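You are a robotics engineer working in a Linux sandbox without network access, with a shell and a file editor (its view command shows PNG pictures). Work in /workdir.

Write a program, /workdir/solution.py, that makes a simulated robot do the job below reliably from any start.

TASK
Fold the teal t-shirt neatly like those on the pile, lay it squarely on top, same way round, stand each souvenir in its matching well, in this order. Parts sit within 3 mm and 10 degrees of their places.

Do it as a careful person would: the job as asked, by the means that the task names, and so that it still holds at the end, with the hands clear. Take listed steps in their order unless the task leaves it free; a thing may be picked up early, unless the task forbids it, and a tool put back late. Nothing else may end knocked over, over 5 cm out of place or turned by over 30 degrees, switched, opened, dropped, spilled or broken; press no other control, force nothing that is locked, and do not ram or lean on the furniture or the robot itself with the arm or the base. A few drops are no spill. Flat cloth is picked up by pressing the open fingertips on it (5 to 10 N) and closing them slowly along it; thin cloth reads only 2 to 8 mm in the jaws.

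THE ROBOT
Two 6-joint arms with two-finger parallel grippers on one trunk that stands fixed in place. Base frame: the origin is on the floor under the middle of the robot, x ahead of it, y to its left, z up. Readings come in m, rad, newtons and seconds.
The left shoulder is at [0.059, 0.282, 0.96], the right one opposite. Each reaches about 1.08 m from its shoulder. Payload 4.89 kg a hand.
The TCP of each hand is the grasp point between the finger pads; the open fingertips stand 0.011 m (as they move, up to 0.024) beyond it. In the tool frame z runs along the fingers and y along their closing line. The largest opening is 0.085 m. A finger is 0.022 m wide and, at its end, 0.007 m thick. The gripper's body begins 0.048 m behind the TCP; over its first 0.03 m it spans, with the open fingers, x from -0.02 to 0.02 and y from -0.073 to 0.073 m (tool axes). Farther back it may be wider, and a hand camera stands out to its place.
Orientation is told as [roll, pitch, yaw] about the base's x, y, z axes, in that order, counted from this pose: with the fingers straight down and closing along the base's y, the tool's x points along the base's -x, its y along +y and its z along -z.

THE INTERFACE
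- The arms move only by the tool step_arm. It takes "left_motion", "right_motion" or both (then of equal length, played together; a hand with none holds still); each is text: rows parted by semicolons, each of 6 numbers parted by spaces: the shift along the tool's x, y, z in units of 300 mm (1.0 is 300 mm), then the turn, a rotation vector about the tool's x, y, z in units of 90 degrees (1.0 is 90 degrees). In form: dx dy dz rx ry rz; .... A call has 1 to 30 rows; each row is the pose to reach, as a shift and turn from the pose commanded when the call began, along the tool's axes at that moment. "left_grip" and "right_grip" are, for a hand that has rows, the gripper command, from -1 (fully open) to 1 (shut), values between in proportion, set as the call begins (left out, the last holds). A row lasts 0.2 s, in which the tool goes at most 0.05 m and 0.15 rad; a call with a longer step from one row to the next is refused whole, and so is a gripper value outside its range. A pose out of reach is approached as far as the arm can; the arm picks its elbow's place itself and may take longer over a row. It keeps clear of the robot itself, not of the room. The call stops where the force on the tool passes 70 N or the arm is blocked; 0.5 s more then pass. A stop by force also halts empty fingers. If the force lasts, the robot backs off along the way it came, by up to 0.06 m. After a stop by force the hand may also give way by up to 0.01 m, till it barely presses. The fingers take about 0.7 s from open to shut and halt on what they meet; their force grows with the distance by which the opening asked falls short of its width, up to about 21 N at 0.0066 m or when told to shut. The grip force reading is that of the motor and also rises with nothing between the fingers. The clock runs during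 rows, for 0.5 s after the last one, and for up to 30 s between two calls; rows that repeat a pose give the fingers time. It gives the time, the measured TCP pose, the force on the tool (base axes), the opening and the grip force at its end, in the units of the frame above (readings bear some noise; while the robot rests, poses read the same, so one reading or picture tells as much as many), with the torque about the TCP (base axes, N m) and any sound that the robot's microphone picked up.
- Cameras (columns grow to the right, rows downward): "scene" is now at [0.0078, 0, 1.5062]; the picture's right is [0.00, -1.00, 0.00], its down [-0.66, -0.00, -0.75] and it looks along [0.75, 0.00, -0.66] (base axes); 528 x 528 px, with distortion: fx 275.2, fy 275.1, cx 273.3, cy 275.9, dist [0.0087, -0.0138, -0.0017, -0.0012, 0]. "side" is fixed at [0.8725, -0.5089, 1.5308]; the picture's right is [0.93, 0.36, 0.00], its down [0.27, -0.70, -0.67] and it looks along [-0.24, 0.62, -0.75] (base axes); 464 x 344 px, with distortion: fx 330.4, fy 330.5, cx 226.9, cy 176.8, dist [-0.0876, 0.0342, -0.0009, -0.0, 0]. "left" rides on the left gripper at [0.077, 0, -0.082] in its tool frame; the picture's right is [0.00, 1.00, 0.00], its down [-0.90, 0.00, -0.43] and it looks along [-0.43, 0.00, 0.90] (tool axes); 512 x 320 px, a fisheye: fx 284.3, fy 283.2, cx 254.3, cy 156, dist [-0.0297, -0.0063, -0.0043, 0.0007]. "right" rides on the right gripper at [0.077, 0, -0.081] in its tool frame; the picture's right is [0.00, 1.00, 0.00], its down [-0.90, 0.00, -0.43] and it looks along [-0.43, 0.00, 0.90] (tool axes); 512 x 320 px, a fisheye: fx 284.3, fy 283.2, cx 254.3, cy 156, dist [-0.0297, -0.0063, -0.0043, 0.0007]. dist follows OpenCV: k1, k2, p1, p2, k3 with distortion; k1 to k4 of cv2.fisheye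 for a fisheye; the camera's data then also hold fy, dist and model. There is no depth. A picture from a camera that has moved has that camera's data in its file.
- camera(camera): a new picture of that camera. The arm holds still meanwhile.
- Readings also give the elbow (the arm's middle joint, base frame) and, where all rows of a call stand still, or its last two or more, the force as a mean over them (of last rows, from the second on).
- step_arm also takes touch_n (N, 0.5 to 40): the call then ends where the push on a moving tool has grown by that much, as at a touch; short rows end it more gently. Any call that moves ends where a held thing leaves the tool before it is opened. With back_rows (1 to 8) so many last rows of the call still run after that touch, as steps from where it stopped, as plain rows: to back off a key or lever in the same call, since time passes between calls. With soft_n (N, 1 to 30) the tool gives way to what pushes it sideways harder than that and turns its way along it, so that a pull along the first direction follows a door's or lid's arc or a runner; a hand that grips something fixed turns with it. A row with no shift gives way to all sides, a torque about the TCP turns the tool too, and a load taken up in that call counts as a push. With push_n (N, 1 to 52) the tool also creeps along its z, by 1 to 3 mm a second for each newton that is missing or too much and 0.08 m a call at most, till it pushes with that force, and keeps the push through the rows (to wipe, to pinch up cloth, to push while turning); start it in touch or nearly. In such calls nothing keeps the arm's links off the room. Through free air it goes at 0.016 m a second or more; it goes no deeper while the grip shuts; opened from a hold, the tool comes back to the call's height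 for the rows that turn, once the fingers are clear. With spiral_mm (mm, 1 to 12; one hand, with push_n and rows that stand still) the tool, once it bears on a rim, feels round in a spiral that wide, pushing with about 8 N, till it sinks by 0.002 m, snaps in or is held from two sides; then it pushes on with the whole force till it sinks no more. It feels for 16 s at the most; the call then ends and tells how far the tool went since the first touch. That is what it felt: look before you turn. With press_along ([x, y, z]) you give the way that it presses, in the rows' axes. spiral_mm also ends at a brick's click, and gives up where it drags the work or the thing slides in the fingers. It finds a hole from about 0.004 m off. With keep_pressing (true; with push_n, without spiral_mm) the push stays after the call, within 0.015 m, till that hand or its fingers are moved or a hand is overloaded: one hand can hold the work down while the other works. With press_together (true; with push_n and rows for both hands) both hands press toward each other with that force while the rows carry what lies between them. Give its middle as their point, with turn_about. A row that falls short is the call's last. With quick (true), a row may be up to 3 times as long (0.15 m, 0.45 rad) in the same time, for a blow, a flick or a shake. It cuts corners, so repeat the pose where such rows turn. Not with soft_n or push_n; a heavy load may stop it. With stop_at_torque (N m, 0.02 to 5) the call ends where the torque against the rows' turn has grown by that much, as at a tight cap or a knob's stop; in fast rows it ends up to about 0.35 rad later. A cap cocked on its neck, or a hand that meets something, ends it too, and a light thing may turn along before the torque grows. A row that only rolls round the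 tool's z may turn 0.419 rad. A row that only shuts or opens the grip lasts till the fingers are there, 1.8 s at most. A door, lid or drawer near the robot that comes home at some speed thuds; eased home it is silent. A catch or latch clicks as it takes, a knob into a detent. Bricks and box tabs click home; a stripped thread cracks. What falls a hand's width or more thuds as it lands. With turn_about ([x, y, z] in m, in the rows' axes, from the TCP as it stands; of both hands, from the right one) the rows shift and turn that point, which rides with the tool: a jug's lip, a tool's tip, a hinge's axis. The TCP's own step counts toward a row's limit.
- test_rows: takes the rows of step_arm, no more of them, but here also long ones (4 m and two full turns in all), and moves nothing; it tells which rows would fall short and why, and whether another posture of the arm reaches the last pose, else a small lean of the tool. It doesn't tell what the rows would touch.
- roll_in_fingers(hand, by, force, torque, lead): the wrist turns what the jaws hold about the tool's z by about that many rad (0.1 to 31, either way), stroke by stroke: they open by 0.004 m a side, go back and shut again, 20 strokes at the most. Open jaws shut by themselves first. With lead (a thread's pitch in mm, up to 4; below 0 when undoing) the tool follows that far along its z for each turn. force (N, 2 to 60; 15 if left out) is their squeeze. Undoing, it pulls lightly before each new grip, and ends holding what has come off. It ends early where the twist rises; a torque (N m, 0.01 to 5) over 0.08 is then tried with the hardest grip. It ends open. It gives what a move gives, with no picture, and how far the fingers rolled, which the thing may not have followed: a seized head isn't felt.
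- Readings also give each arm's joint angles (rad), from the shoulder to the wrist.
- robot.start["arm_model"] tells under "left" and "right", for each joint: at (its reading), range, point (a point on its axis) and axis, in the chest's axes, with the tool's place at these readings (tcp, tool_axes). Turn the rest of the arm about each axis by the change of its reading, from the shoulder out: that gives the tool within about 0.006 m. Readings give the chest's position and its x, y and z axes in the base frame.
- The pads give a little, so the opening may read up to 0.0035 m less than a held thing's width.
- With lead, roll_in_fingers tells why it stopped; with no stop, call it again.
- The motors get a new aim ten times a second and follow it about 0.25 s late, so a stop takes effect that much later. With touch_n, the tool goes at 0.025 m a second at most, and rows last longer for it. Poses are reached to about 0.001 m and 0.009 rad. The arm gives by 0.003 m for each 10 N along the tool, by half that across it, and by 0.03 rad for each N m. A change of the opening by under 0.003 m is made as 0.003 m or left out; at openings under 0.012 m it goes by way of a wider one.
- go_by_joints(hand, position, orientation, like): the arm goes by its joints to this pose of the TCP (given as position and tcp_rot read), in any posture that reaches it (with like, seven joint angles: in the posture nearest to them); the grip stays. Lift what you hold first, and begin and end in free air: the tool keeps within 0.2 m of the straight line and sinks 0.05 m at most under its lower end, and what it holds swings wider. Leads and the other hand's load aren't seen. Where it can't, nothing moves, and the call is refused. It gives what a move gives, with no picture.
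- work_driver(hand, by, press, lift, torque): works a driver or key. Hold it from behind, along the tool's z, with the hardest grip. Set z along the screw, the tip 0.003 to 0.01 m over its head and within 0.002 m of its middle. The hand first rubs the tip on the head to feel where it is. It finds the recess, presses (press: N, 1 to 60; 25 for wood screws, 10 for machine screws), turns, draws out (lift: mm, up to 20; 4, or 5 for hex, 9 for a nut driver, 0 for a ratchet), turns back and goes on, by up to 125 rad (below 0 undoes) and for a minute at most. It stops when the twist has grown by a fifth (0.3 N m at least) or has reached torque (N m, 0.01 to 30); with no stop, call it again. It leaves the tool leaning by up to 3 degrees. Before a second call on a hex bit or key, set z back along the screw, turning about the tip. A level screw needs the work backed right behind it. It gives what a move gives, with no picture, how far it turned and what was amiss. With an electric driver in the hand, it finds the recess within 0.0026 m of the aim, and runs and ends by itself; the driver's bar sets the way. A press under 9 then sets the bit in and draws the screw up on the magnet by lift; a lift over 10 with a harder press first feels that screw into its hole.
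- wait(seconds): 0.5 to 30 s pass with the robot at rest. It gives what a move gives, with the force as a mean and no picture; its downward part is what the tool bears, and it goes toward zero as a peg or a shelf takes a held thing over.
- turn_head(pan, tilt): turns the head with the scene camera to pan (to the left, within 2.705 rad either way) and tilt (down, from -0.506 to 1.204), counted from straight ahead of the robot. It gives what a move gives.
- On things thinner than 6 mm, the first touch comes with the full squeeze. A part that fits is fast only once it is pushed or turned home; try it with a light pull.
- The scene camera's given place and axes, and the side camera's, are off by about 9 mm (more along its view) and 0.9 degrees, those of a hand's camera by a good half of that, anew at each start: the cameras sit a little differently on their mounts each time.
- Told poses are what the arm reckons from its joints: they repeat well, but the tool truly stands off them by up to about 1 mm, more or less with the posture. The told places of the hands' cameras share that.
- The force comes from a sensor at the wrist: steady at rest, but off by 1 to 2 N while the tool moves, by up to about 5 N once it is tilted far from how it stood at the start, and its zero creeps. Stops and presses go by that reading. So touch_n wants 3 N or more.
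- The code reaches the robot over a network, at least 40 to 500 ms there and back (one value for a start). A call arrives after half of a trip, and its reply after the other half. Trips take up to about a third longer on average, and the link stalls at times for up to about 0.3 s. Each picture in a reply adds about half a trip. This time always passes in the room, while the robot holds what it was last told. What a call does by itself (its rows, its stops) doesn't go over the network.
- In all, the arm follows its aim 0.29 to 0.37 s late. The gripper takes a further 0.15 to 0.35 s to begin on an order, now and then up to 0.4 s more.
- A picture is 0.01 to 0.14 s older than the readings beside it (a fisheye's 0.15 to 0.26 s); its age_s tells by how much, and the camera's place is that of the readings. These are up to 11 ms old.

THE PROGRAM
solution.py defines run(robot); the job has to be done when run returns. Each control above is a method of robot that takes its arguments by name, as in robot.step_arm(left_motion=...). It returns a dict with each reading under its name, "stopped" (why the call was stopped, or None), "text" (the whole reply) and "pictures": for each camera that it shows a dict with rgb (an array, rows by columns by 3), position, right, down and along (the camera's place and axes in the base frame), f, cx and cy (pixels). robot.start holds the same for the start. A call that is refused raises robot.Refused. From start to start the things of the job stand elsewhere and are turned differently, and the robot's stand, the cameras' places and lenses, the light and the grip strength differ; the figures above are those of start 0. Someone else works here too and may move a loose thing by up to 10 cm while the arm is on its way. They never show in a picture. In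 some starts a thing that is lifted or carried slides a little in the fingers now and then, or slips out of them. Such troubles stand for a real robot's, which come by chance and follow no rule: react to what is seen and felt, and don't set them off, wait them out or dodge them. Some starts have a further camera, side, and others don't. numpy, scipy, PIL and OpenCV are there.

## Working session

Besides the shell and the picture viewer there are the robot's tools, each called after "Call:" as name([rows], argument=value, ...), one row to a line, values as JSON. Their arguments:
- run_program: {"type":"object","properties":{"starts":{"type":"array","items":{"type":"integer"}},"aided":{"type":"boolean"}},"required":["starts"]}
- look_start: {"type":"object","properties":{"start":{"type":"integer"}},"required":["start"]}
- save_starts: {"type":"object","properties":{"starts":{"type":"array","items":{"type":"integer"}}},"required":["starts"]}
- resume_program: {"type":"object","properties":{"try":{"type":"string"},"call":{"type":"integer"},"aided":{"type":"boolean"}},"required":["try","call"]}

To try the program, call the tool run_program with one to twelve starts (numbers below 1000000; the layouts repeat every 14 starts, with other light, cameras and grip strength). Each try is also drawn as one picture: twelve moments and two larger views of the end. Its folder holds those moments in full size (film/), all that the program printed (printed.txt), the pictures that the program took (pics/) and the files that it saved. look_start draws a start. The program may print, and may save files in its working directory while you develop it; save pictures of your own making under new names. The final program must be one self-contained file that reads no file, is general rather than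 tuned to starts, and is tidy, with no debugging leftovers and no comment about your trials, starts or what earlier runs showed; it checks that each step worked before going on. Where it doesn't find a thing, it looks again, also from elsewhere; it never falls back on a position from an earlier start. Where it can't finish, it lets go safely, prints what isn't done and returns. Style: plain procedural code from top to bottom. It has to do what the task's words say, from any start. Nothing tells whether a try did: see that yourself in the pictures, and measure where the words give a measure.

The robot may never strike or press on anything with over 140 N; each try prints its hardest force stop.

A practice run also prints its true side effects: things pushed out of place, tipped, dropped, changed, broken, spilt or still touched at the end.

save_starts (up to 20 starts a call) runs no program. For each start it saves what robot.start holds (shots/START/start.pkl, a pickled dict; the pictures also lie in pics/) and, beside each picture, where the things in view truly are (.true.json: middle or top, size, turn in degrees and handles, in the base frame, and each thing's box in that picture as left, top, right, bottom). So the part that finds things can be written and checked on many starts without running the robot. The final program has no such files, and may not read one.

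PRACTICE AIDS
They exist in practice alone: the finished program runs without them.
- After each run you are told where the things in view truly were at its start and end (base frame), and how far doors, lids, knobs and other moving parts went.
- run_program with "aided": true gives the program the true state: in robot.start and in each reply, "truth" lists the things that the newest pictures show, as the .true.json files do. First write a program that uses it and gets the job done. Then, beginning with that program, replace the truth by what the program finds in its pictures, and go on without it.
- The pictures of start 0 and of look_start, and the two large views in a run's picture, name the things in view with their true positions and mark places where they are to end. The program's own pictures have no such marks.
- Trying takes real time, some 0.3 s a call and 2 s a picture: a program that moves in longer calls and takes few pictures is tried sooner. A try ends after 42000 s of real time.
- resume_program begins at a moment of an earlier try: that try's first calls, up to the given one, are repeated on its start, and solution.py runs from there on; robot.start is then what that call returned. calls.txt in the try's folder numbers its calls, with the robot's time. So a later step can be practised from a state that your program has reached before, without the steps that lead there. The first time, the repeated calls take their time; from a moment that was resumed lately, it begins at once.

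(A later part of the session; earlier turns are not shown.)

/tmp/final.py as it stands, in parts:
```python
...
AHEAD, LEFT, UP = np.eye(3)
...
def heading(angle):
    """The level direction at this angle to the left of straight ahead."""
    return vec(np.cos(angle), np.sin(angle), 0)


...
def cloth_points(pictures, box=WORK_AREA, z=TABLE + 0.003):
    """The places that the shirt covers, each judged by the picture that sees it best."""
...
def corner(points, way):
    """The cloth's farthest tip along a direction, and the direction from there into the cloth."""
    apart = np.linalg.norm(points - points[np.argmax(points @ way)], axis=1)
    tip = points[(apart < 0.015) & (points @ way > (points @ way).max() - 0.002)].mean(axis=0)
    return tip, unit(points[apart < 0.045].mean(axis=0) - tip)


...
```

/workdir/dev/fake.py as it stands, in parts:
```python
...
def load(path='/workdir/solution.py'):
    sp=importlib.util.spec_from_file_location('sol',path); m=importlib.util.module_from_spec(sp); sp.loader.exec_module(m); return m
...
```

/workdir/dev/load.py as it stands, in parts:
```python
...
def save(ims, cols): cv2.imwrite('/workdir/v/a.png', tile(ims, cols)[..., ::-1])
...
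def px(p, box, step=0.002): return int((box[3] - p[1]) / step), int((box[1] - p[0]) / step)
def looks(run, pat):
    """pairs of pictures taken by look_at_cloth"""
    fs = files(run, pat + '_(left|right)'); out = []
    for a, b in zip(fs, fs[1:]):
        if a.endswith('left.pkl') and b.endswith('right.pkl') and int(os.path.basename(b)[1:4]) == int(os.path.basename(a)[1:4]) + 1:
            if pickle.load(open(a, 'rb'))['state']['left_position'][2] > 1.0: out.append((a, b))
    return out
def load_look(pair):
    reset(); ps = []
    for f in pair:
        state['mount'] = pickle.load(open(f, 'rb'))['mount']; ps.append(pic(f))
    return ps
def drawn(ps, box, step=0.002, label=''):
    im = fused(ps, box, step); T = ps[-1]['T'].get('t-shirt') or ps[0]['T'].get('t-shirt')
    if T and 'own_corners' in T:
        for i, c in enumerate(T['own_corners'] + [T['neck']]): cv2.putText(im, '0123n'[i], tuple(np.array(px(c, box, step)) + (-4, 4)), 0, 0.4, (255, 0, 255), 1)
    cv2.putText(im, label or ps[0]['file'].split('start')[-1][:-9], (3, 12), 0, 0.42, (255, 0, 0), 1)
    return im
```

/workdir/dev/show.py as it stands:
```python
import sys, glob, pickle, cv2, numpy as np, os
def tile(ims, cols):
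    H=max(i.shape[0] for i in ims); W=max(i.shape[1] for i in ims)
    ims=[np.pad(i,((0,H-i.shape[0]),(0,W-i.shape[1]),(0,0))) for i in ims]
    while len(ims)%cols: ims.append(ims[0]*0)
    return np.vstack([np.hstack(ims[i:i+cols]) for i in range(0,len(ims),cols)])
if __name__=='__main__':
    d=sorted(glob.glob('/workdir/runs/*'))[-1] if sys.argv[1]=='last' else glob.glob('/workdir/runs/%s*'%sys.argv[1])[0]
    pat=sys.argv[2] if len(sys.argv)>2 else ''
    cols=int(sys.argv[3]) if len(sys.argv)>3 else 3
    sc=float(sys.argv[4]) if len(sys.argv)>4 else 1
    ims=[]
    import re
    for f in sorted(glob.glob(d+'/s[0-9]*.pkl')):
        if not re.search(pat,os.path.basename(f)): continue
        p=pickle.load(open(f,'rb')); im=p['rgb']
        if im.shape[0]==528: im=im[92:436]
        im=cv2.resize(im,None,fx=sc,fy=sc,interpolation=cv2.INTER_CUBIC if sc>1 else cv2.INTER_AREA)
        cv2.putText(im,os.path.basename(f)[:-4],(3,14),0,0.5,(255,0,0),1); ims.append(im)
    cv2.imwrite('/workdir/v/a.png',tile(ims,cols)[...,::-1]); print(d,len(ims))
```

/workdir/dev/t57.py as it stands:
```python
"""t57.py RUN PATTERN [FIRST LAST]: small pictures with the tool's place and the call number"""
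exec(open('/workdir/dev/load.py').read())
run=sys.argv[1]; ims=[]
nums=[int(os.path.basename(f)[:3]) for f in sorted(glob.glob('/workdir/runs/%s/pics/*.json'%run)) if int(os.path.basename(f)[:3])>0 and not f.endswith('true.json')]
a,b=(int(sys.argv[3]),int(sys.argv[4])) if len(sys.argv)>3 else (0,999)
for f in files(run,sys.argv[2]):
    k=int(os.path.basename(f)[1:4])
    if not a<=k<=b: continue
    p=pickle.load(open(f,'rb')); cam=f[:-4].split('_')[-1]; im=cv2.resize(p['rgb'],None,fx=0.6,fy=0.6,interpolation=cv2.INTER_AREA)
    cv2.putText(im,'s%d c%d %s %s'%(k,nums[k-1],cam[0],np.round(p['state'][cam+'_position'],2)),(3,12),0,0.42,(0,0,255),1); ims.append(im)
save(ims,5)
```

View /workdir/v/a.png

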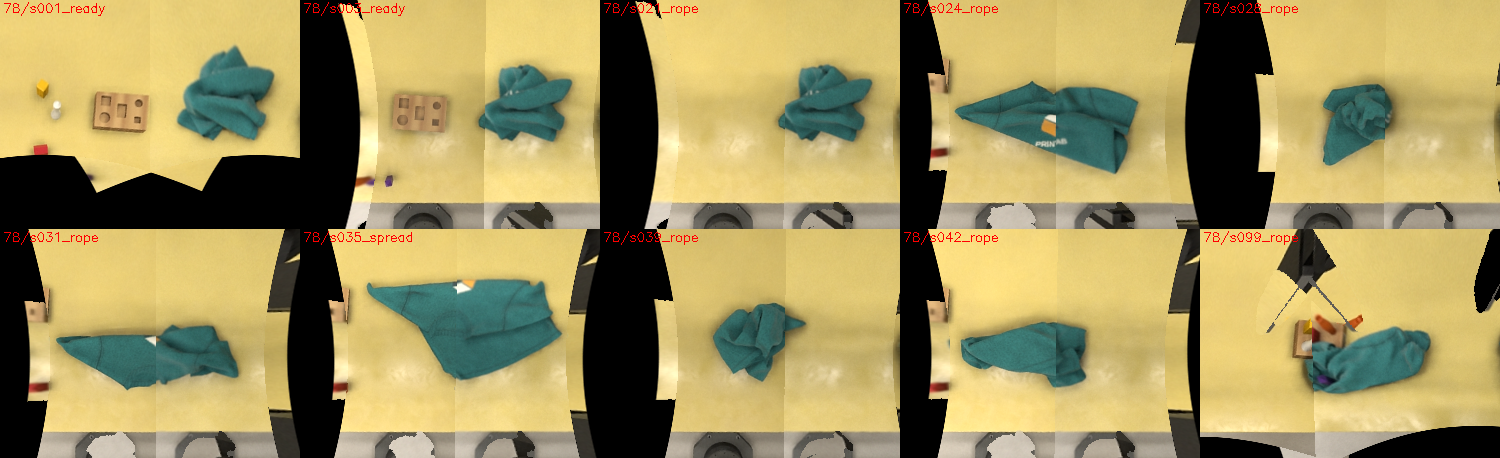

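```bash
cd /workdir; cat > dev/t67.py <<'E'
"""t67.py RUNS: the first rope of each try, and how many spread looks it took"""
exec(open('/workdir/dev/load.py').read())
ims=[]; box=(0.62,1.0,-0.38,0.32)
for r in sys.argv[1].split(','):
  for d in sorted(glob.glob('/workdir/runs/'+r),key=lambda d:(d.split('_start')[0],int(d.split('start')[-1]))):
    run=os.path.basename(d); ls=looks(run,'rope')
    if len(ls)<2: continue
    ps=load_look(ls[1]); pts=cloth_points(ps); im=drawn(ps,box,0.0028,'%s n=%d'%(run,len(looks(run,'spread'))+len(ls)-2))
    for way in (LEFT,heading(-1.15)): cv2.circle(im,px(corner(pts,way)[0],box,0.0028),3,(255,0,0),1)
    ims.append(im)
save(ims,6)
E
python3 dev/t67.py '024_*,025_*,026_*,030_*,032_*'; awk 'NR>95 && NR<150' runs/032_start78/calls.txt | tr '\n' ';'
```

```text
96 163.9 s camera;97 165.7 s step_arm;98 167.0 s step_arm;99 173.2 s step_arm;100 174.3 s step_arm;101 178.8 s step_arm;102 181.3 s step_arm;103 183.8 s step_arm;104 185.7 s step_arm;105 190.6 s step_arm;106 192.5 s step_arm;107 193.8 s step_arm;108 196.8 s step_arm;109 197.1 s camera;110 197.5 s camera;111 200.3 s step_arm;112 203.0 s step_arm;113 203.3 s camera;114 205.2 s step_arm;115 211.5 s step_arm;116 212.6 s step_arm;117 218.3 s step_arm;118 223.1 s step_arm;119 224.9 s step_arm;120 226.2 s step_arm;121 228.9 s step_arm;122 231.8 s step_arm;123 232.1 s camera;124 232.5 s camera;125 236.6 s step_arm;126 236.9 s camera;127 237.4 s camera;128 239.2 s step_arm;129 240.5 s step_arm;130 246.8 s step_arm;131 248.0 s step_arm;132 252.7 s step_arm;133 254.5 s step_arm;134 257.0 s step_arm;135 261.0 s step_arm;136 262.9 s step_arm;137 264.2 s step_arm;138 266.9 s step_arm;139 267.2 s camera;140 267.7 s camera;141 271.8 s step_arm;142 272.1 s camera;143 272.6 s camera;144 275.0 s step_arm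;145 277.2 s step_arm;146 279.1 s step_arm;147 282.2 s step_arm;148 283.4 s step_arm;149 285.6 s step_arm;
```

View /workdir/v/a.png

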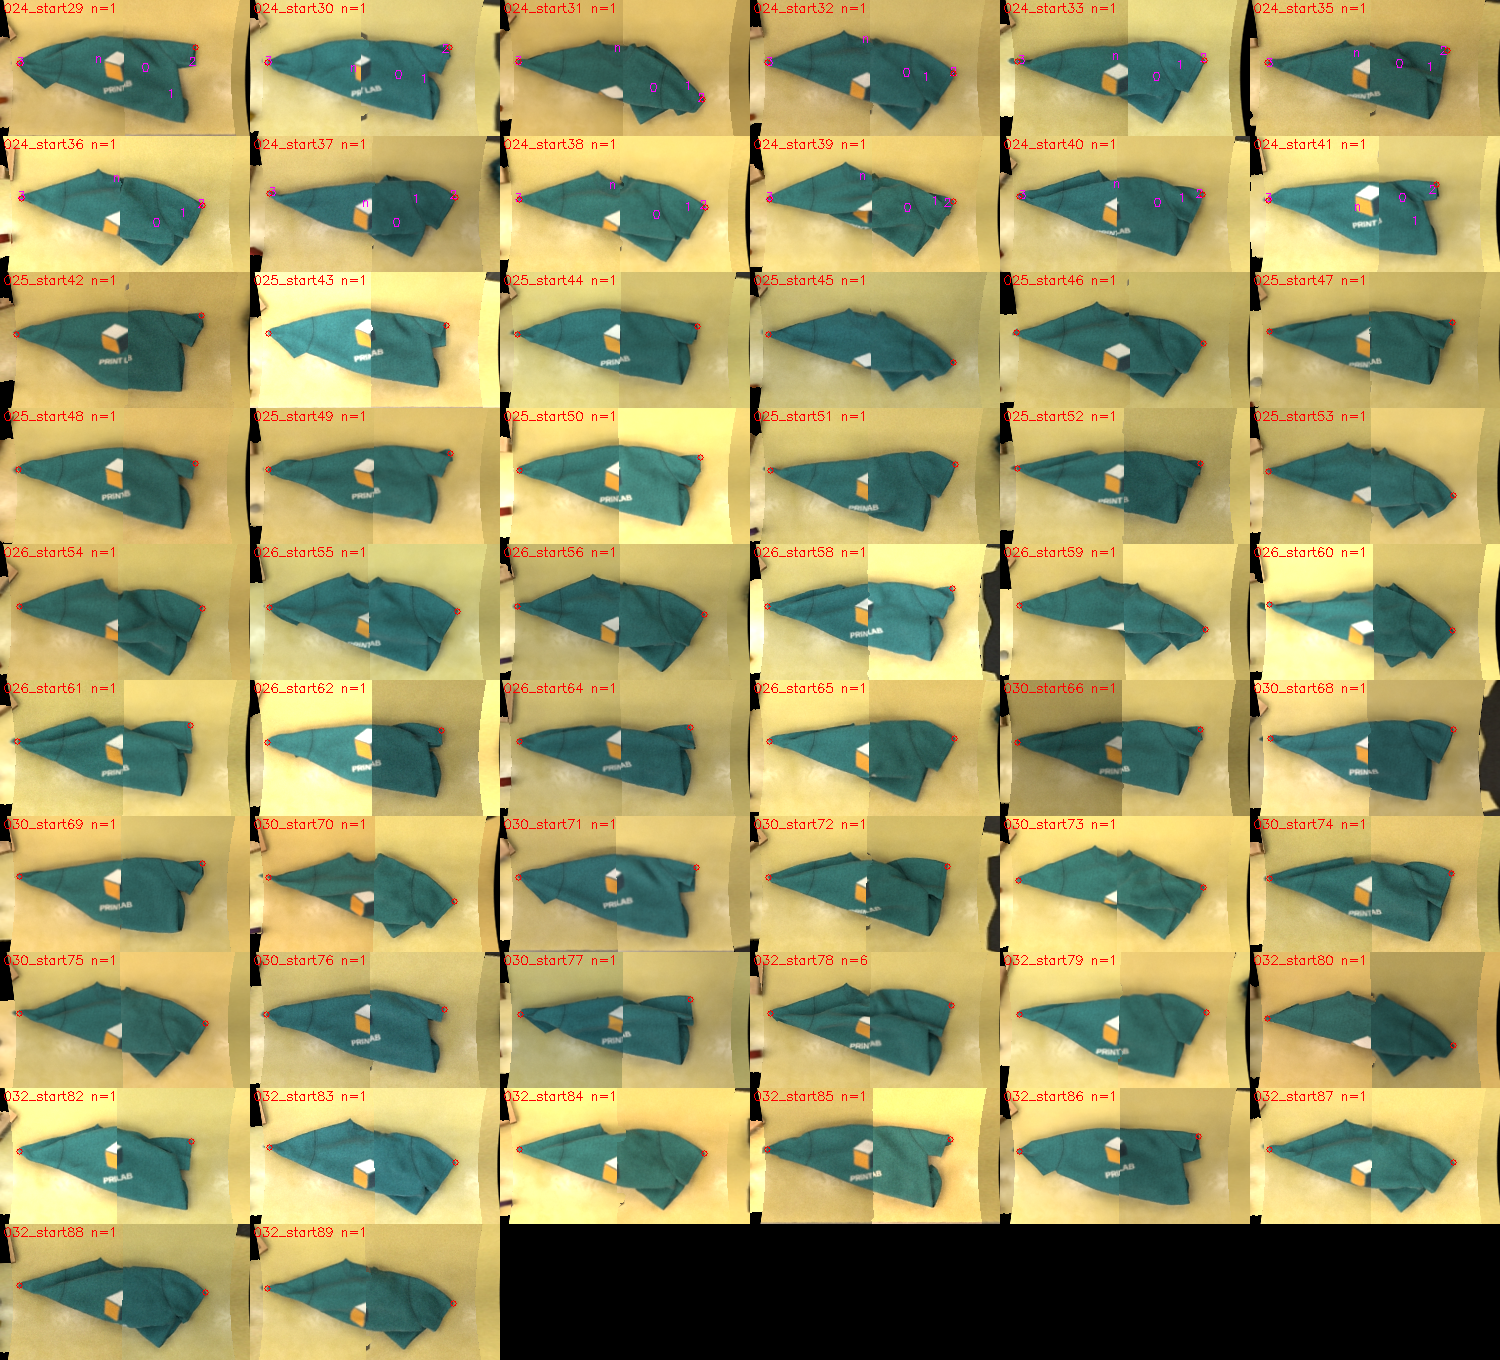

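```bash
cd /workdir; awk 'NR>=140 && NR<200' runs/032_start78/calls.txt | tr '\n' ';'; python3 dev/t57.py 032_start78 . 24 46
```

```text
140 267.7 s camera;141 271.8 s step_arm;142 272.1 s camera;143 272.6 s camera;144 275.0 s step_arm;145 277.2 s step_arm;146 279.1 s step_arm;147 282.2 s step_arm;148 283.4 s step_arm;149 285.6 s step_arm;150 287.7 s step_arm;151 293.4 s step_arm;152 295.2 s step_arm;153 296.5 s step_arm;154 299.4 s step_arm;155 299.7 s camera;156 300.1 s camera;157 302.9 s step_arm;158 305.6 s step_arm;159 305.9 s camera;160 307.9 s step_arm;161 310.0 s step_arm;162 311.1 s step_arm;163 316.6 s step_arm;164 322.1 s step_arm;165 324.6 s step_arm;166 325.9 s step_arm;167 328.8 s step_arm;168 331.7 s step_arm;169 332.0 s camera;170 332.4 s camera;171 336.5 s step_arm;172 336.8 s camera;173 337.2 s camera;174 339.2 s step_arm;175 340.5 s step_arm;176 346.8 s step_arm;177 348.1 s step_arm;178 352.7 s step_arm;179 354.5 s step_arm;180 358.4 s step_arm;181 360.2 s step_arm;182 361.5 s step_arm;183 363.9 s step_arm;184 366.2 s step_arm;185 366.5 s camera;186 368.1 s step_arm;187 369.6 s step_arm;188 371.5 s step_arm;189 374.3 s step_arm;190 376.0 s step_arm;191 377.7 s step_arm;192 378.0 s camera;193 381.0 s step_arm;194 381.3 s camera;195 383.5 s step_arm;196 383.8 s camera;197 385.6 s step_arm;198 385.9 s camera;199 387.4 s step_arm;
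```

View /workdir/v/a.png

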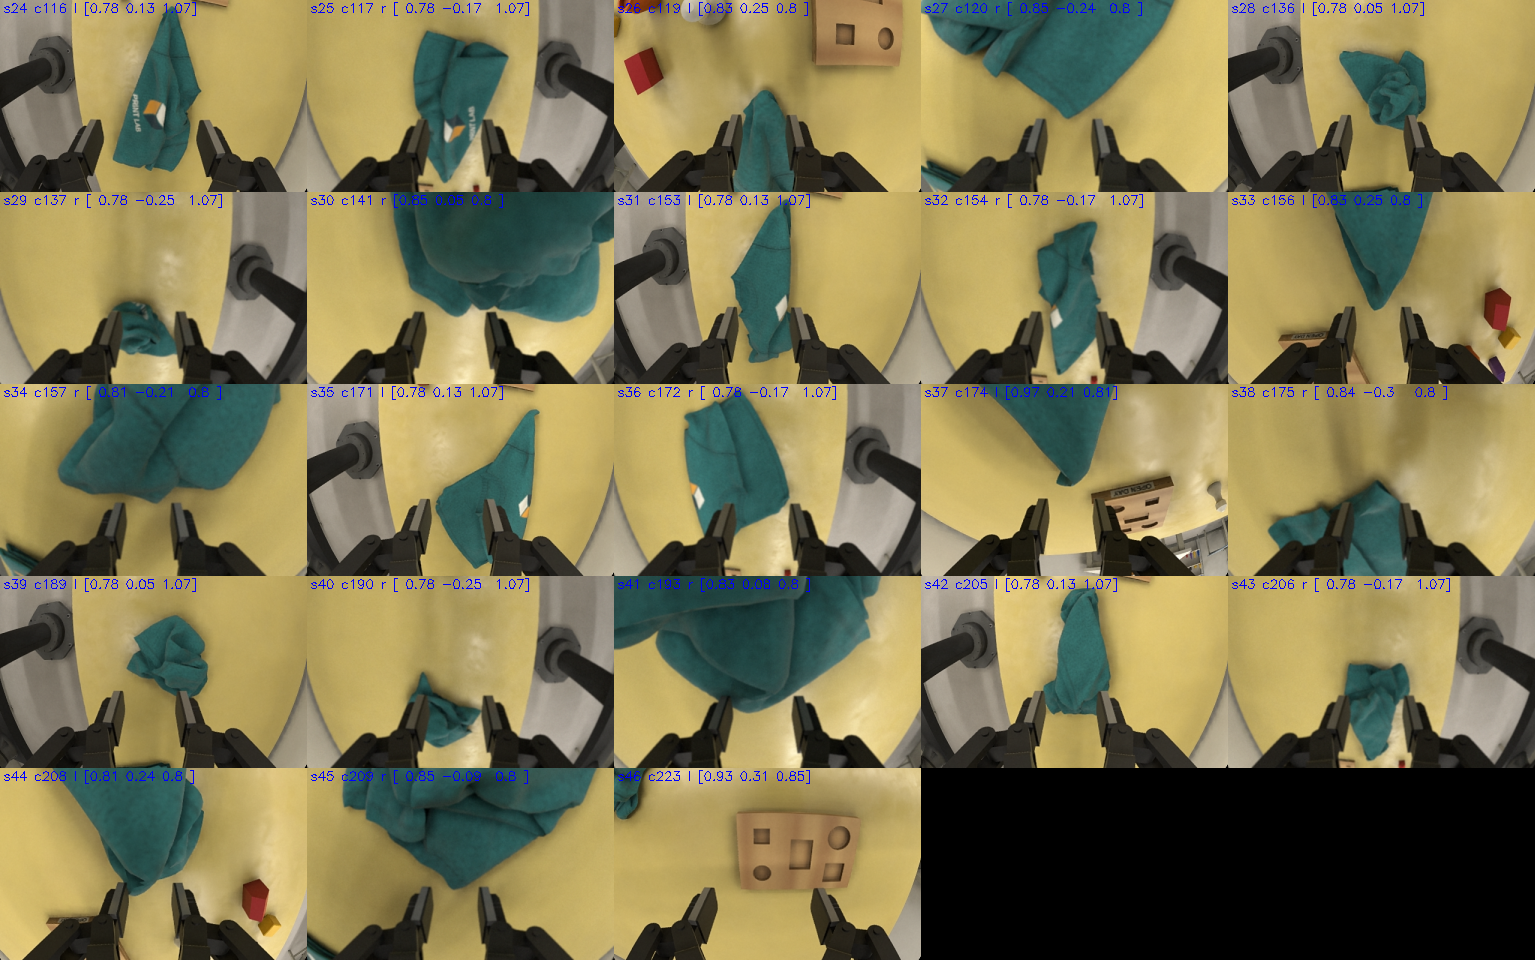

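```bash
cd /workdir; for f in runs/0{18,22,23,24}_*/log.txt; do grep -E "\] (tips|taut) " $f | head -2 | awk '{printf "%s %s ", $2, $3} END{print ""}'; done | awk '{printf "%s/%s  ", $2, $4} END{print ""}'; cat src/d_carry.py
```

```text
0.4921/0.4799  0.4977/0.4823  0.5218/0.507  0.5249/0.5259  0.4806/0.492  0.5117/0.4957  0.5138/0.5153  0.5273/0.5244  0.4853/0.4708  0.5078/0.4829  0.4989/0.5089  0.5175/0.4966  0.4958/0.4924  0.492/0.4761  0.5198/0.5054  0.5236/0.5164  0.4999/0.4875  0.5181/0.4902  0.5104/0.5  0.5193/0.5068  0.518/0.5089  0.5035/0.4856  0.4836/0.4785  0.5192/0.4883  0.5187/0.5165  0.4919/0.4939  0.5177/0.509  0.5195/0.5132  0.4967/0.5033  0.4836/0.5361  0.5213/0.5352  0.5288/0.5415  0.48/0.4904  0.4905/0.4926  0.4772/0.5131  0.5096/0.5187  0.4954/0.4964  0.5104/0.4956  0.5268/0.5442  0.522/0.5428  0.5252/0.5405  0.5064/0.5088  0.5076/0.5122  0.5193/0.5264  0.5217/0.5461  0.5173/0.5224  0.5132/0.5197  0.4734/0.4929  

# ---------------------------------------------------------------- finding and moving rigid things

VIEWPOINTS = [(0.68, 0.22), (0.68, 0.0), (0.86, 0.3), (0.84, 0.05), (0.66, 0.42), (0.68, -0.22), (0.84, -0.2),
              (0.8, 0.5)]


def make_way(hand):
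    """Send the other hand to its rest."""
    other = OTHER[hand]
    if np.linalg.norm(aim(other)[0] - rest_pose(other)[0]) > 0.05:
        travel({other: rest_pose(other)}, 0.9)


def view_from(x, y):
    """A picture of the table from a hand above this place."""
    hand = 'left' if y > -0.1 else 'right'
    make_way(hand)
    spot = vec(x, y, 1.0)
    yaw = 0.5 * outward(hand, spot)
    travel({hand: (spot, down(yaw, max(least_tilt(hand, spot, yaw) or 0, 0.05)))}, 0.9, {hand: WIDE}, settle=2)
    return photo(hand)


def looking_at(hand, point, height, yaw=None, aside=0.3):
    """The steepest pose from which a hand's camera, so high over a point, sees it clear of the fingers."""
    yaw = outward(hand, point) if yaw is None else yaw
    for lean in np.arange(0.2, 1.2, 0.05):
        axes = down(yaw, lean - aside)
        pose = point + (UP - heading(yaw) * np.tan(lean)) * height - axes @ vec(0.077, 0, -0.082), axes
        if reachable(hand, *pose):
            break
    return pose


def survey(names):
    """Look from one place after another till the named souvenirs, or the stand, have been seen."""
    missing = list(names)
    for x, y in VIEWPOINTS:
        picture = view_from(x, y)
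        for name in list(missing):
            found = find_stand(picture) if name == 'stand' else find_souvenir(picture, name)
            if found is not None:
                state[name] = found
                missing.remove(name)
                compare(name)  #D
        if not missing:
            return
    raise Setback('cannot find the ' + ' and the '.join(missing))


def hand_hull(gap):
    """Points on the fingers, the gripper's body and its camera, in tool axes."""
    sections = ((tip_depth(gap), 0.0075, 0.011), (0.005, 0.009, 0.011), (-0.012, 0.014, 0.011), (-0.025, 0.03, 0.015),
                (-0.045, 0.04, 0.02))
    fingers = [(x * half, s * (gap / 2 + y * out), z) for z, out, half in sections
               for s in (-1, 1) for x in (-1, 0, 1) for y in (0, 0.5, 1)]
    body = [(x, y, -0.06) for x in (-0.035, 0, 0.035) for y in (-0.04, 0, 0.04)]
    camera = [(x, y, z) for x, z in ((0.059, -0.07), (0.095, -0.088), (0.082, -0.117), (0.077, -0.079))
              for y in (-0.02, 0, 0.02)]
    return np.array(fingers + body + camera)


def obstacles(skip):
    """What stands on the table, as rows of x, y, yaw, half length, half width and top."""
    rows = [(*state['stand'], STAND_SIZE[0] / 2, STAND_SIZE[1] / 2, STAND_TOP)] if skip != 'stand' else []
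    for name in SOUVENIRS:
        if name != skip:
            shape = resting(name, state[name]['rest'])[0]
            low, high = shape.min(axis=0), shape.max(axis=0)
            middle = placed((low + high) / 2, state[name]['where'], 0)
            rows.append((*middle[:2], state[name]['where'][2], *(high - low)[:2] / 2, state[name]['floor'] + high[2]))
    return np.array(rows + [(x, y, 0, 0.008, 0.008, TABLE + 0.022) for x, y in state['heap']])


def room(points, boxes):
    """How far the points stay clear of the boxes and of the table."""
    x, y = points[:, :1] - boxes[:, 0], points[:, 1:2] - boxes[:, 1]
    cos, sin = np.cos(boxes[:, 2]), np.sin(boxes[:, 2])
    beside = np.maximum(np.abs(x * cos + y * sin) - boxes[:, 3], np.abs(y * cos - x * sin) - boxes[:, 4])
    return min(np.maximum(beside, 2.5 * (points[:, 2:] - boxes[:, 5])).min(), 2.5 * (points[:, 2].min() - TABLE))


def middle_of(name, spot):
    """The middle of a souvenir at a spot."""
    origin, axes = frame_of(name, spot)
    return origin + axes @ np.mean(SOUVENIRS[name]['shape'], axis=0)


def carried(pose, before, after):
    """Where a pose gets to when it rides with a frame from `before` to `after`."""
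    turn = after[1] @ before[1].T
    return after[0] + turn @ (pose[0] - before[0]), turn @ pose[1]


def grasps(name):
    """Tool poses and widths that take a souvenir between level fingers, the most upright first."""
    part, (origin, axes) = SOUVENIRS[name], frame_of(name, state[name])
    widths = part['widths']
    middle = origin + axes[:, 2] * (part['grip'] + 0.008)
    lowest = state[name]['floor'] + (part['grip'] if state[name]['rest'] is UPRIGHT else 0.003)
    tilts = 0, 0.15, -0.15, 0.3, -0.3, 0.45, -0.45, 0.6, -0.6, 0.72, -0.72, 0.8, -0.85, -1.0
    # At the end of the reach the fingertips go only as far as the middle.
    for tilt, bite in [(tilt, 0.008) for tilt in tilts] + [(0.85, 0), (-0.85, 0)]:
        for k in range(0, 24, 6 if len(widths) == 2 else 1):
            closing, width = axes @ heading(k * np.pi / 12), widths[k // 6 % len(widths)]
            if abs(closing[2]) < 0.05:
                tool = down(bearing(closing) - np.pi / 2, tilt)
                tip = middle + tool[:, 2] * bite
                tip[2] = max(tip[2], lowest + 0.011 * abs(np.sin(tilt)))
                yield tips_at(tip, tool, width), width


def backed(pose, length=0.065):
    """The pose drawn back along the fingers."""
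    return pose[0] - pose[1][:, 2] * length, pose[1]


def serves(hand, pose, rise):
    """Whether a hand reaches a pose and so far above it, clear of the table and of the other arm at rest."""
    p, axes = pose
    return (SIDE[hand] * p[1] > -0.2 and axes[2, 2] < -0.55
            and reachable(hand, p, axes) and reachable(hand, p + UP * rise, axes))


def plan_carry(name, spots):
    """The roomiest and most upright way to take a souvenir to one of the spots (best first), or None."""
    boxes, here, best = obstacles(name), frame_of(name, state[name]), None
    for pick, width in grasps(name):
        tilt = np.arccos(np.clip(-pick[1][2, 2], -1, 1))
        if best and best['score'] > 1.2 - tilt:
            break
        able = [hand for hand in HANDS if serves(hand, pick, 0.03)]
        gap = max(width, 0.028 * (name == 'pawn')) + 0.014
        clear = room(pick[0] + hand_hull(gap) @ pick[1].T, boxes) if able else -1
        for rank, spot in enumerate(spots if clear > -0.012 else []):
            put = carried(pick, here, frame_of(name, spot))
            for hand in able:
                if serves(hand, put, 0.06):
                    least = min(clear, room(put[0] + hand_hull(width + 0.008) @ put[1].T, boxes), 0.006)
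                    rolls = abs(posture(hand, *pick)[3]) + abs(posture(hand, *put)[3])
                    score = 240 * least - tilt - 0.05 * rolls - 0.02 * rank
                    if least > (0.0005 if 'well' in spot else -0.012) and (not best or score > best['score']):
                        best = dict(score=score, hand=hand, pick=pick, put=put, width=width, gap=gap, spot=spot)
            if best and best['spot'] is spot and best['pick'] is pick:
                break
    return best


def free_spots(name, xs, ys, nearest, rest=UPRIGHT, yaws=None):
    """Places on the table with room for a souvenir and the fingers, nearest to a point first."""
    boxes = obstacles(name)
    places = [vec(x, y, TABLE + 0.05) for x in xs for y in ys]
    boxes[:, 5] = 2.0
    places = sorted((p for p in places if room(p[None], boxes) > 0.042), key=lambda p: dist(p, nearest))[:10]
    return [dict(where=vec(p[0], p[1], yaw), rest=rest, floor=TABLE) for p in places
            for yaw in ([state[name]['where'][2]] if yaws is None else yaws)]


def middle_ground():
    """The xs and ys of places on the table that both hands reach well."""
    return np.arange(state['near'] + 0.065, 0.86, 0.025), np.arange(-0.08, 0.36, 0.025)


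def plan_step(name, spots):
    """A carry to the spots, or else one that stands the souvenir up or brings it where both hands reach."""
    now = state[name]
    # Far away it is seen at too flat an angle for a grasp that is true enough for its well.
    too_far = now['where'][0] >= 0.96 and any('well' in spot for spot in spots)
    direct = now['rest'] is UPRIGHT and now['floor'] == TABLE and not too_far
    plan = plan_carry(name, spots) if direct else None
    middle, turns = middle_ground(), np.arange(8) * np.pi / 4
    if now['rest'] is not UPRIGHT:
        # One that stands on its head is turned over in two steps, by way of its side.
        rest = UPRIGHT if now['rest'][2, 2] > -0.9 else spin(SOUVENIRS[name]['falls'][0])
        plan = plan_carry(name, free_spots(name, *middle, (0.75, 0.15), rest, turns))
    if plan is None:
        # A toppled one is laid with its foot away from the robot, so that tilted fingers can stand it up.
        foot = bearing(-now['rest'][:, 2]) if now['rest'] is not UPRIGHT else None
        yaws = now['where'][2] + vec(0.7, -0.7, 0) if foot is None else -foot + vec(0, -0.5, 0.5, -1.2, 1.2)
        plan = plan_carry(name, free_spots(name, *middle, (0.75, 0.05), now['rest'], yaws))
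    if plan is None:
        raise Setback('cannot reach the ' + name)
    return plan


def holding(hand, width):
    """Whether the fingers have closed on something of this width."""
    return abs(opening(hand) - width) < 0.0045


def confirmed(name, before, found):
    """The better of two sightings of a souvenir, its yaw counted as in the first; or None if they disagree."""
    if found is None:
        return None
    worse = found['misfit'] > 0.0012 > before['misfit'] or before['rest'] is not UPRIGHT
    if worse and dist(middle_of(name, found), middle_of(name, before)) < 0.012:
        return before
    if len(SOUVENIRS[name]['widths']) == 1 and abs(found['rest'][2, 2]) > 0.9:
        found['where'][2] = before['where'][2]
    elif found['rest'] is UPRIGHT:
        period = np.pi if name == 'house' else np.pi / 2
        found['where'][2] = before['where'][2] + wrap(found['where'][2] - before['where'][2], period)
    first, second = frame_of(name, before), frame_of(name, found)
    agree = np.linalg.norm(second[0] - first[0]) < 0.012 and angle_between(second[1], first[1]) < 0.35
    return found if agree else None


def take(name, plan):
    """Look at a souvenir from close by and grasp it. Returns the tool's pose, or None if that has to be redone."""
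    def approach():
        make_way(hand)
        travel({hand: backed(plan['pick'])}, 0.84, {hand: plan['gap']}, settle=2)

    hand, before = plan['hand'], state[name]
    approach()
    found = confirmed(name, before, find_souvenir(photo(hand), name))
    if found is None:
        # It has been moved, or this view is a poor one: a look from above decides.
        log('doubt', name)  #D
        look_from_above(name)
        found = confirmed(name, before, state[name])
        if found is None or dist(state[name]['where'], before['where']) > 0.006:
            return None
        approach()
    state[name] = found
    compare(name)  #D
    pick = carried(plan['pick'], frame_of(name, before), frame_of(name, found))
    move({hand: backed(pick, 0.04)}, 0.12)
    if move({hand: pick}, 0.025, touch_n=8):
        grip({hand: 0.0})
        log('took', name, opening(hand), force(hand))  #D
        if holding(hand, plan['width']):
            return pick
    else:
        state['hemmed_in'].add(name)
    let_go(hand, plan['gap'])
    return None


def let_go(hand, gap):
    """Open the fingers and draw them back."""
    grip({hand: gap}, 2)
    move({hand: backed(aim(hand))}, 0.2, settle=2)


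def bring(hand, name, put, above=0.0):
    """Carry what the hand holds to above a pose, clear of all that stands along the way. Tells if it still holds it."""
    boxes, start, width = obstacles(name), aim(hand), opening(hand)
    way = np.linspace(start[0], put[0], 20)
    passed = [box[5] for box in boxes if min(dist(p, box) for p in way) < 0.06 + np.hypot(box[3], box[4])]
    height = max(passed + [TABLE]) + 0.015 + max(start[0][2] - state[name]['floor'], 0.04)
    travel({hand: raised(hand, put, max(height, put[0][2] + above))}, height, speed=0.22, settle=2)
    return opening(hand) > width - 0.004


def set_down(hand, put):
    """Lower what the hand holds till it bears on something. Returns how far above the pose that was."""
    move({hand: (put[0] + UP * 0.012, put[1])}, 0.12)
    move({hand: (put[0] - UP * 0.005, put[1])}, 0.025, touch_n=4)
    return measured(hand)[0][2] - put[0][2]


def look_at_stand(hand, well=None):
    """Measure the stand anew from where the hand is. Tells whether it was seen, with the named well."""
    picture = photo(hand)
    where, wells = fit_stand(picture, state['stand'])
    log('stand wells', wells)  #D
    if not (well in wells if well else len(wells) >= max(3 - len(state['seated']), 1)):
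        where = find_stand(picture)
    if where is not None:
        where[2] = state['stand'][2] + wrap(where[2] - state['stand'][2])
        state['stand'] = where
        compare('stand')  #D
    for name in state['seated']:
        state[name]['where'] = well_of(name)
    return where is not None


def insert(hand, name, put):
    """Lower a held souvenir into its well, feeling round for the well if it bears on the rim."""
    for _ in range(3):
        before = level(state['stand'], 0), spin(UP * state['stand'][2])
        if not look_at_stand(hand, name):
            return False
        after = level(state['stand'], 0), spin(UP * state['stand'][2])
        put = carried(put, before, after)
        if dist(before[0], after[0]) < 0.01 or not reachable(hand, *put):
            break
        travel({hand: raised(hand, put, aim(hand)[0][2])}, aim(hand)[0][2], speed=0.2, settle=2)
    if not reachable(hand, *put):
        return False
    move({hand: (put[0] + UP * 0.045, put[1])}, 0.15)
    above = set_down(hand, put)
    log('insert', name, 'above', above, force(hand)); inspect(hand, name)  #D
    if name == 'pawn':
        # Held by its head, it would swivel if it were dragged, so it is lifted for each try.
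        for way in np.radians([0, 180, 60, 240, 120, 300]):
            if above > 0.003:
                above = set_down(hand, (put[0] + put[1] @ heading(way) * [0.002, 0.002, 0], put[1]))
                log('tap', way, above); inspect(hand, name)  #D
    elif above > 0.003:
        play({hand: [aim(hand)] * 3}, push_n=8, spiral_mm=4, press_along=list(aim(hand)[1].T @ -UP))
        above = measured(hand)[0][2] - put[0][2]
        log('spiral', name, 'above', above, measured(hand)[0] - put[0], force(hand)); inspect(hand, name)  #D
    return above < 0.003


def relocate(name, hand):
    """Find a souvenir again: from where the hand is, from above its last place, or else from all over the table."""
    found = find_souvenir(photo(hand), name)
    if found is None:
        travel({hand: looking_at(hand, level(aim(hand)[0], TABLE), 0.24)}, 0.86, {hand: WIDE}, settle=2)
        found = find_souvenir(photo(hand), name)
    if found is None:
        survey([name])
    else:
        state[name] = found
        compare(name)  #D


def look_from_above(name):
    """Measure a souvenir anew from close above its last place."""
    middle = middle_of(name, state[name])
    hand = 'left' if middle[1] > -0.1 else 'right'
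    make_way(hand)
    travel({hand: looking_at(hand, middle, 0.18)}, 0.86, {hand: WIDE}, settle=2)
    relocate(name, hand)


def neighbour(name):
    """The nearest loose souvenir within the fingers' span of this one, or None."""
    gaps = {other: dist(middle_of(other, state[other]), middle_of(name, state[name]))
            for other in SOUVENIRS if other != name and other not in state['seated']}
    return min((other for other in gaps if gaps[other] < 0.07), key=gaps.get, default=None)


def carry(name, spots):
    """One step of a souvenir toward the spots: look, grasp, carry, set down, let go and look again."""
    # If the fingers met something on their last way to it, its neighbour is carried off first.
    other = neighbour(name) if name in state['hemmed_in'] else None
    state['hemmed_in'].discard(name)
    if other:
        name, spots = other, free_spots(other, *middle_ground(), (0.75, 0.15))
    if state[name]['rest'] is not UPRIGHT:
        look_from_above(name)
    plan = plan_step(name, spots)
    hand, spot = plan['hand'], plan['spot']
    log('plan', name, hand, plan['score'], 'tilt', [round(np.degrees(np.arccos(min(1, -plan[k][1][2, 2])))) for k in ('pick', 'put')], spot['where'], 'well' in spot)  #D
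    pick = take(name, plan)
    if pick is None:
        return
    put = carried(pick, frame_of(name, state[name]), frame_of(name, spot))
    held = bring(hand, name, put, 0.065 * ('well' in spot))
    inserted = held and 'well' in spot and insert(hand, name, put)
    if held and 'well' in spot and not inserted:
        move({hand: raised(hand, aim(hand), aim(hand)[0][2] + 0.03)}, 0.1)
        held, spot, put = bring(hand, name, pick), state[name], pick
    if not held:
        travel({hand: looking_at(hand, level(aim(hand)[0], TABLE), 0.24)}, 0.86, {hand: WIDE}, settle=2)
    else:
        if not inserted:
            set_down(hand, put)
        let_go(hand, plan['width'] + 0.009)
        state[name] = dict(spot, where=well_of(name) if inserted else spot['where'], misfit=0.002)
    if inserted and not looks_seated(photo(hand), name):
        travel({hand: looking_at(hand, level(well_of(name), STAND_TOP), 0.2)}, 0.86, {hand: WIDE}, settle=2)
        look_at_stand(hand)
        inserted = looks_seated(photo(hand), name)
    if inserted:
        state['seated'].append(name)
    else:
        relocate(name, hand)


def seat(name):
    """Stand a souvenir in its well."""
    for _ in range(10):
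        well, count = well_of(name), {'house': 2, 'cube': 4, 'tower': 4}.get(name, 12)
        yaws = sorted(well[2] + np.arange(count) * 2 * np.pi / count,
                      key=lambda yaw: abs(wrap(yaw - state[name]['where'][2])))
        carry(name, [dict(where=vec(*well[:2], yaw), rest=UPRIGHT, floor=STAND_TOP - WELL_DEPTH, well=True)
                     for yaw in yaws])
        if name in state['seated']:
            return
    raise Setback('the %s is not in its well' % name)


def stand_grasp(where, end, yaw, tilt):
    """The tool pose with one finger in the stand's middle well and the other beyond one of its ends."""
    tip = placed(vec(0, end * 0.0425, 0), where, TABLE + 0.0085 + 0.011 * abs(np.sin(tilt)))
    return tips_at(tip, down(where[2] + yaw, tilt), 0.06)


def plan_slide(goal):
    """The hand and the grasp that slide the stand farthest toward the goal, and how far that is."""
    here, boxes, plans = state['stand'], obstacles('stand'), []
    for hand, end, yaw, tilt in product(HANDS, (-1, 1), (0, np.pi), (0, 0.15, -0.15, 0.3, -0.3, 0.45, -0.45)):
        share = -0.1
        for trial in np.linspace(0, 1, 11):
            p, axes = stand_grasp(here + (goal - here) * trial, end, yaw, tilt)
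            if not serves(hand, (p, axes), 0.02) or room(p + hand_hull(0.072) @ axes.T, boxes) < 0.003:
                break
            share = trial
        if share > 0:
            roll = posture(hand, *stand_grasp(here, end, yaw, tilt))[3]
            plans.append((10 * share - abs(tilt) - 0.1 * abs(roll), hand, (end, yaw, tilt), share))
    if not plans:
        raise Setback('cannot reach the stand')
    return max(plans)[1:]


def slide_stand(goal, tolerance):
    """Slide the stand to (x, y, yaw)."""
    for _ in range(6):
        planned = state['stand']
        goal = vec(goal[0], goal[1], planned[2] + wrap(goal[2] - planned[2]))
        if dist(planned, goal) < tolerance and abs(goal[2] - planned[2]) < 10 * tolerance:
            return
        hand, grasp, share = plan_slide(goal)
        log('slide', hand, grasp, share)  #D
        make_way(hand)
        travel({hand: backed(stand_grasp(planned, *grasp), 0.08)}, 0.86, {hand: 0.072}, settle=2)
        if look_at_stand(hand) and dist(state['stand'], planned) < 0.015:
            pick, end = stand_grasp(state['stand'], *grasp), planned + (goal - planned) * share
            move({hand: [backed(pick, 0.04), backed(pick, 0.012)]}, 0.15)
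            if move({hand: pick}, 0.025, touch_n=5):
                grip({hand: 0.0})
                log('stand held', opening(hand), force(hand))  #D
                if holding(hand, 0.059):
                    move({hand: stand_grasp(end, *grasp)}, 0.15, 0.5)
                    state['stand'] = end
            let_go(hand, 0.072)
        if not look_at_stand(hand):
            survey(['stand'])
    raise Setback('the stand will not slide')


def lane_distance(p, a, b):
    """Distance of a point from the stretch between two others."""
    way = np.subtract(b[:2], a[:2])
    share = np.clip(np.subtract(p[:2], a[:2]) @ way / max(way @ way, 1e-9), 0, 1)
    return dist(p, a[:2] + way * share)


def clear_lane(goal, border):
    """Park on the left every souvenir that is right of the border or in the stand's way to the goal."""
    def in_the_way(p, margin):
        return p[1] < border + margin or lane_distance(p, state['stand'], goal) < 0.11 + margin

    def freedom(name):
        return room(level(state[name]['where'], TABLE + 0.02)[None], obstacles(name) + [0, 0, 0, 0, 0, 1])

    def drawback(p, roll):
        edge = min(p[0] - state['near'], state['left'] - p[1])
        return dist(p, (state['near'] + roll, border + 0.05)) + 2 * max(roll - edge, 0)

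    tries = dict.fromkeys(SOUVENIRS, 0)
    for _ in range(40):
        names = [name for name in SOUVENIRS
                 if in_the_way(state[name]['where'], 0) or state[name]['rest'] is not UPRIGHT]
        if not names:
            return
        name = max(names, key=lambda name: freedom(name) - 0.03 * tries[name])
        tries[name] += 1
        xs, ys = np.arange(state['near'] + 0.04, 1.0, 0.015), np.arange(border + 0.04, state['left'] - 0.04, 0.015)
        spots = [spot for x in xs for spot in free_spots(name, [x], ys, (x, border))
                 if not in_the_way(spot['where'], 0.01)]
        # It stays as far from the table's edges as it would tumble or roll if it fell over.
        roll = 0.15 if len(SOUVENIRS[name]['widths']) == 1 else 0.085
        carry(name, sorted(spots, key=lambda spot: drawback(spot['where'], roll))[:12])
    raise Setback('cannot clear the table')
```

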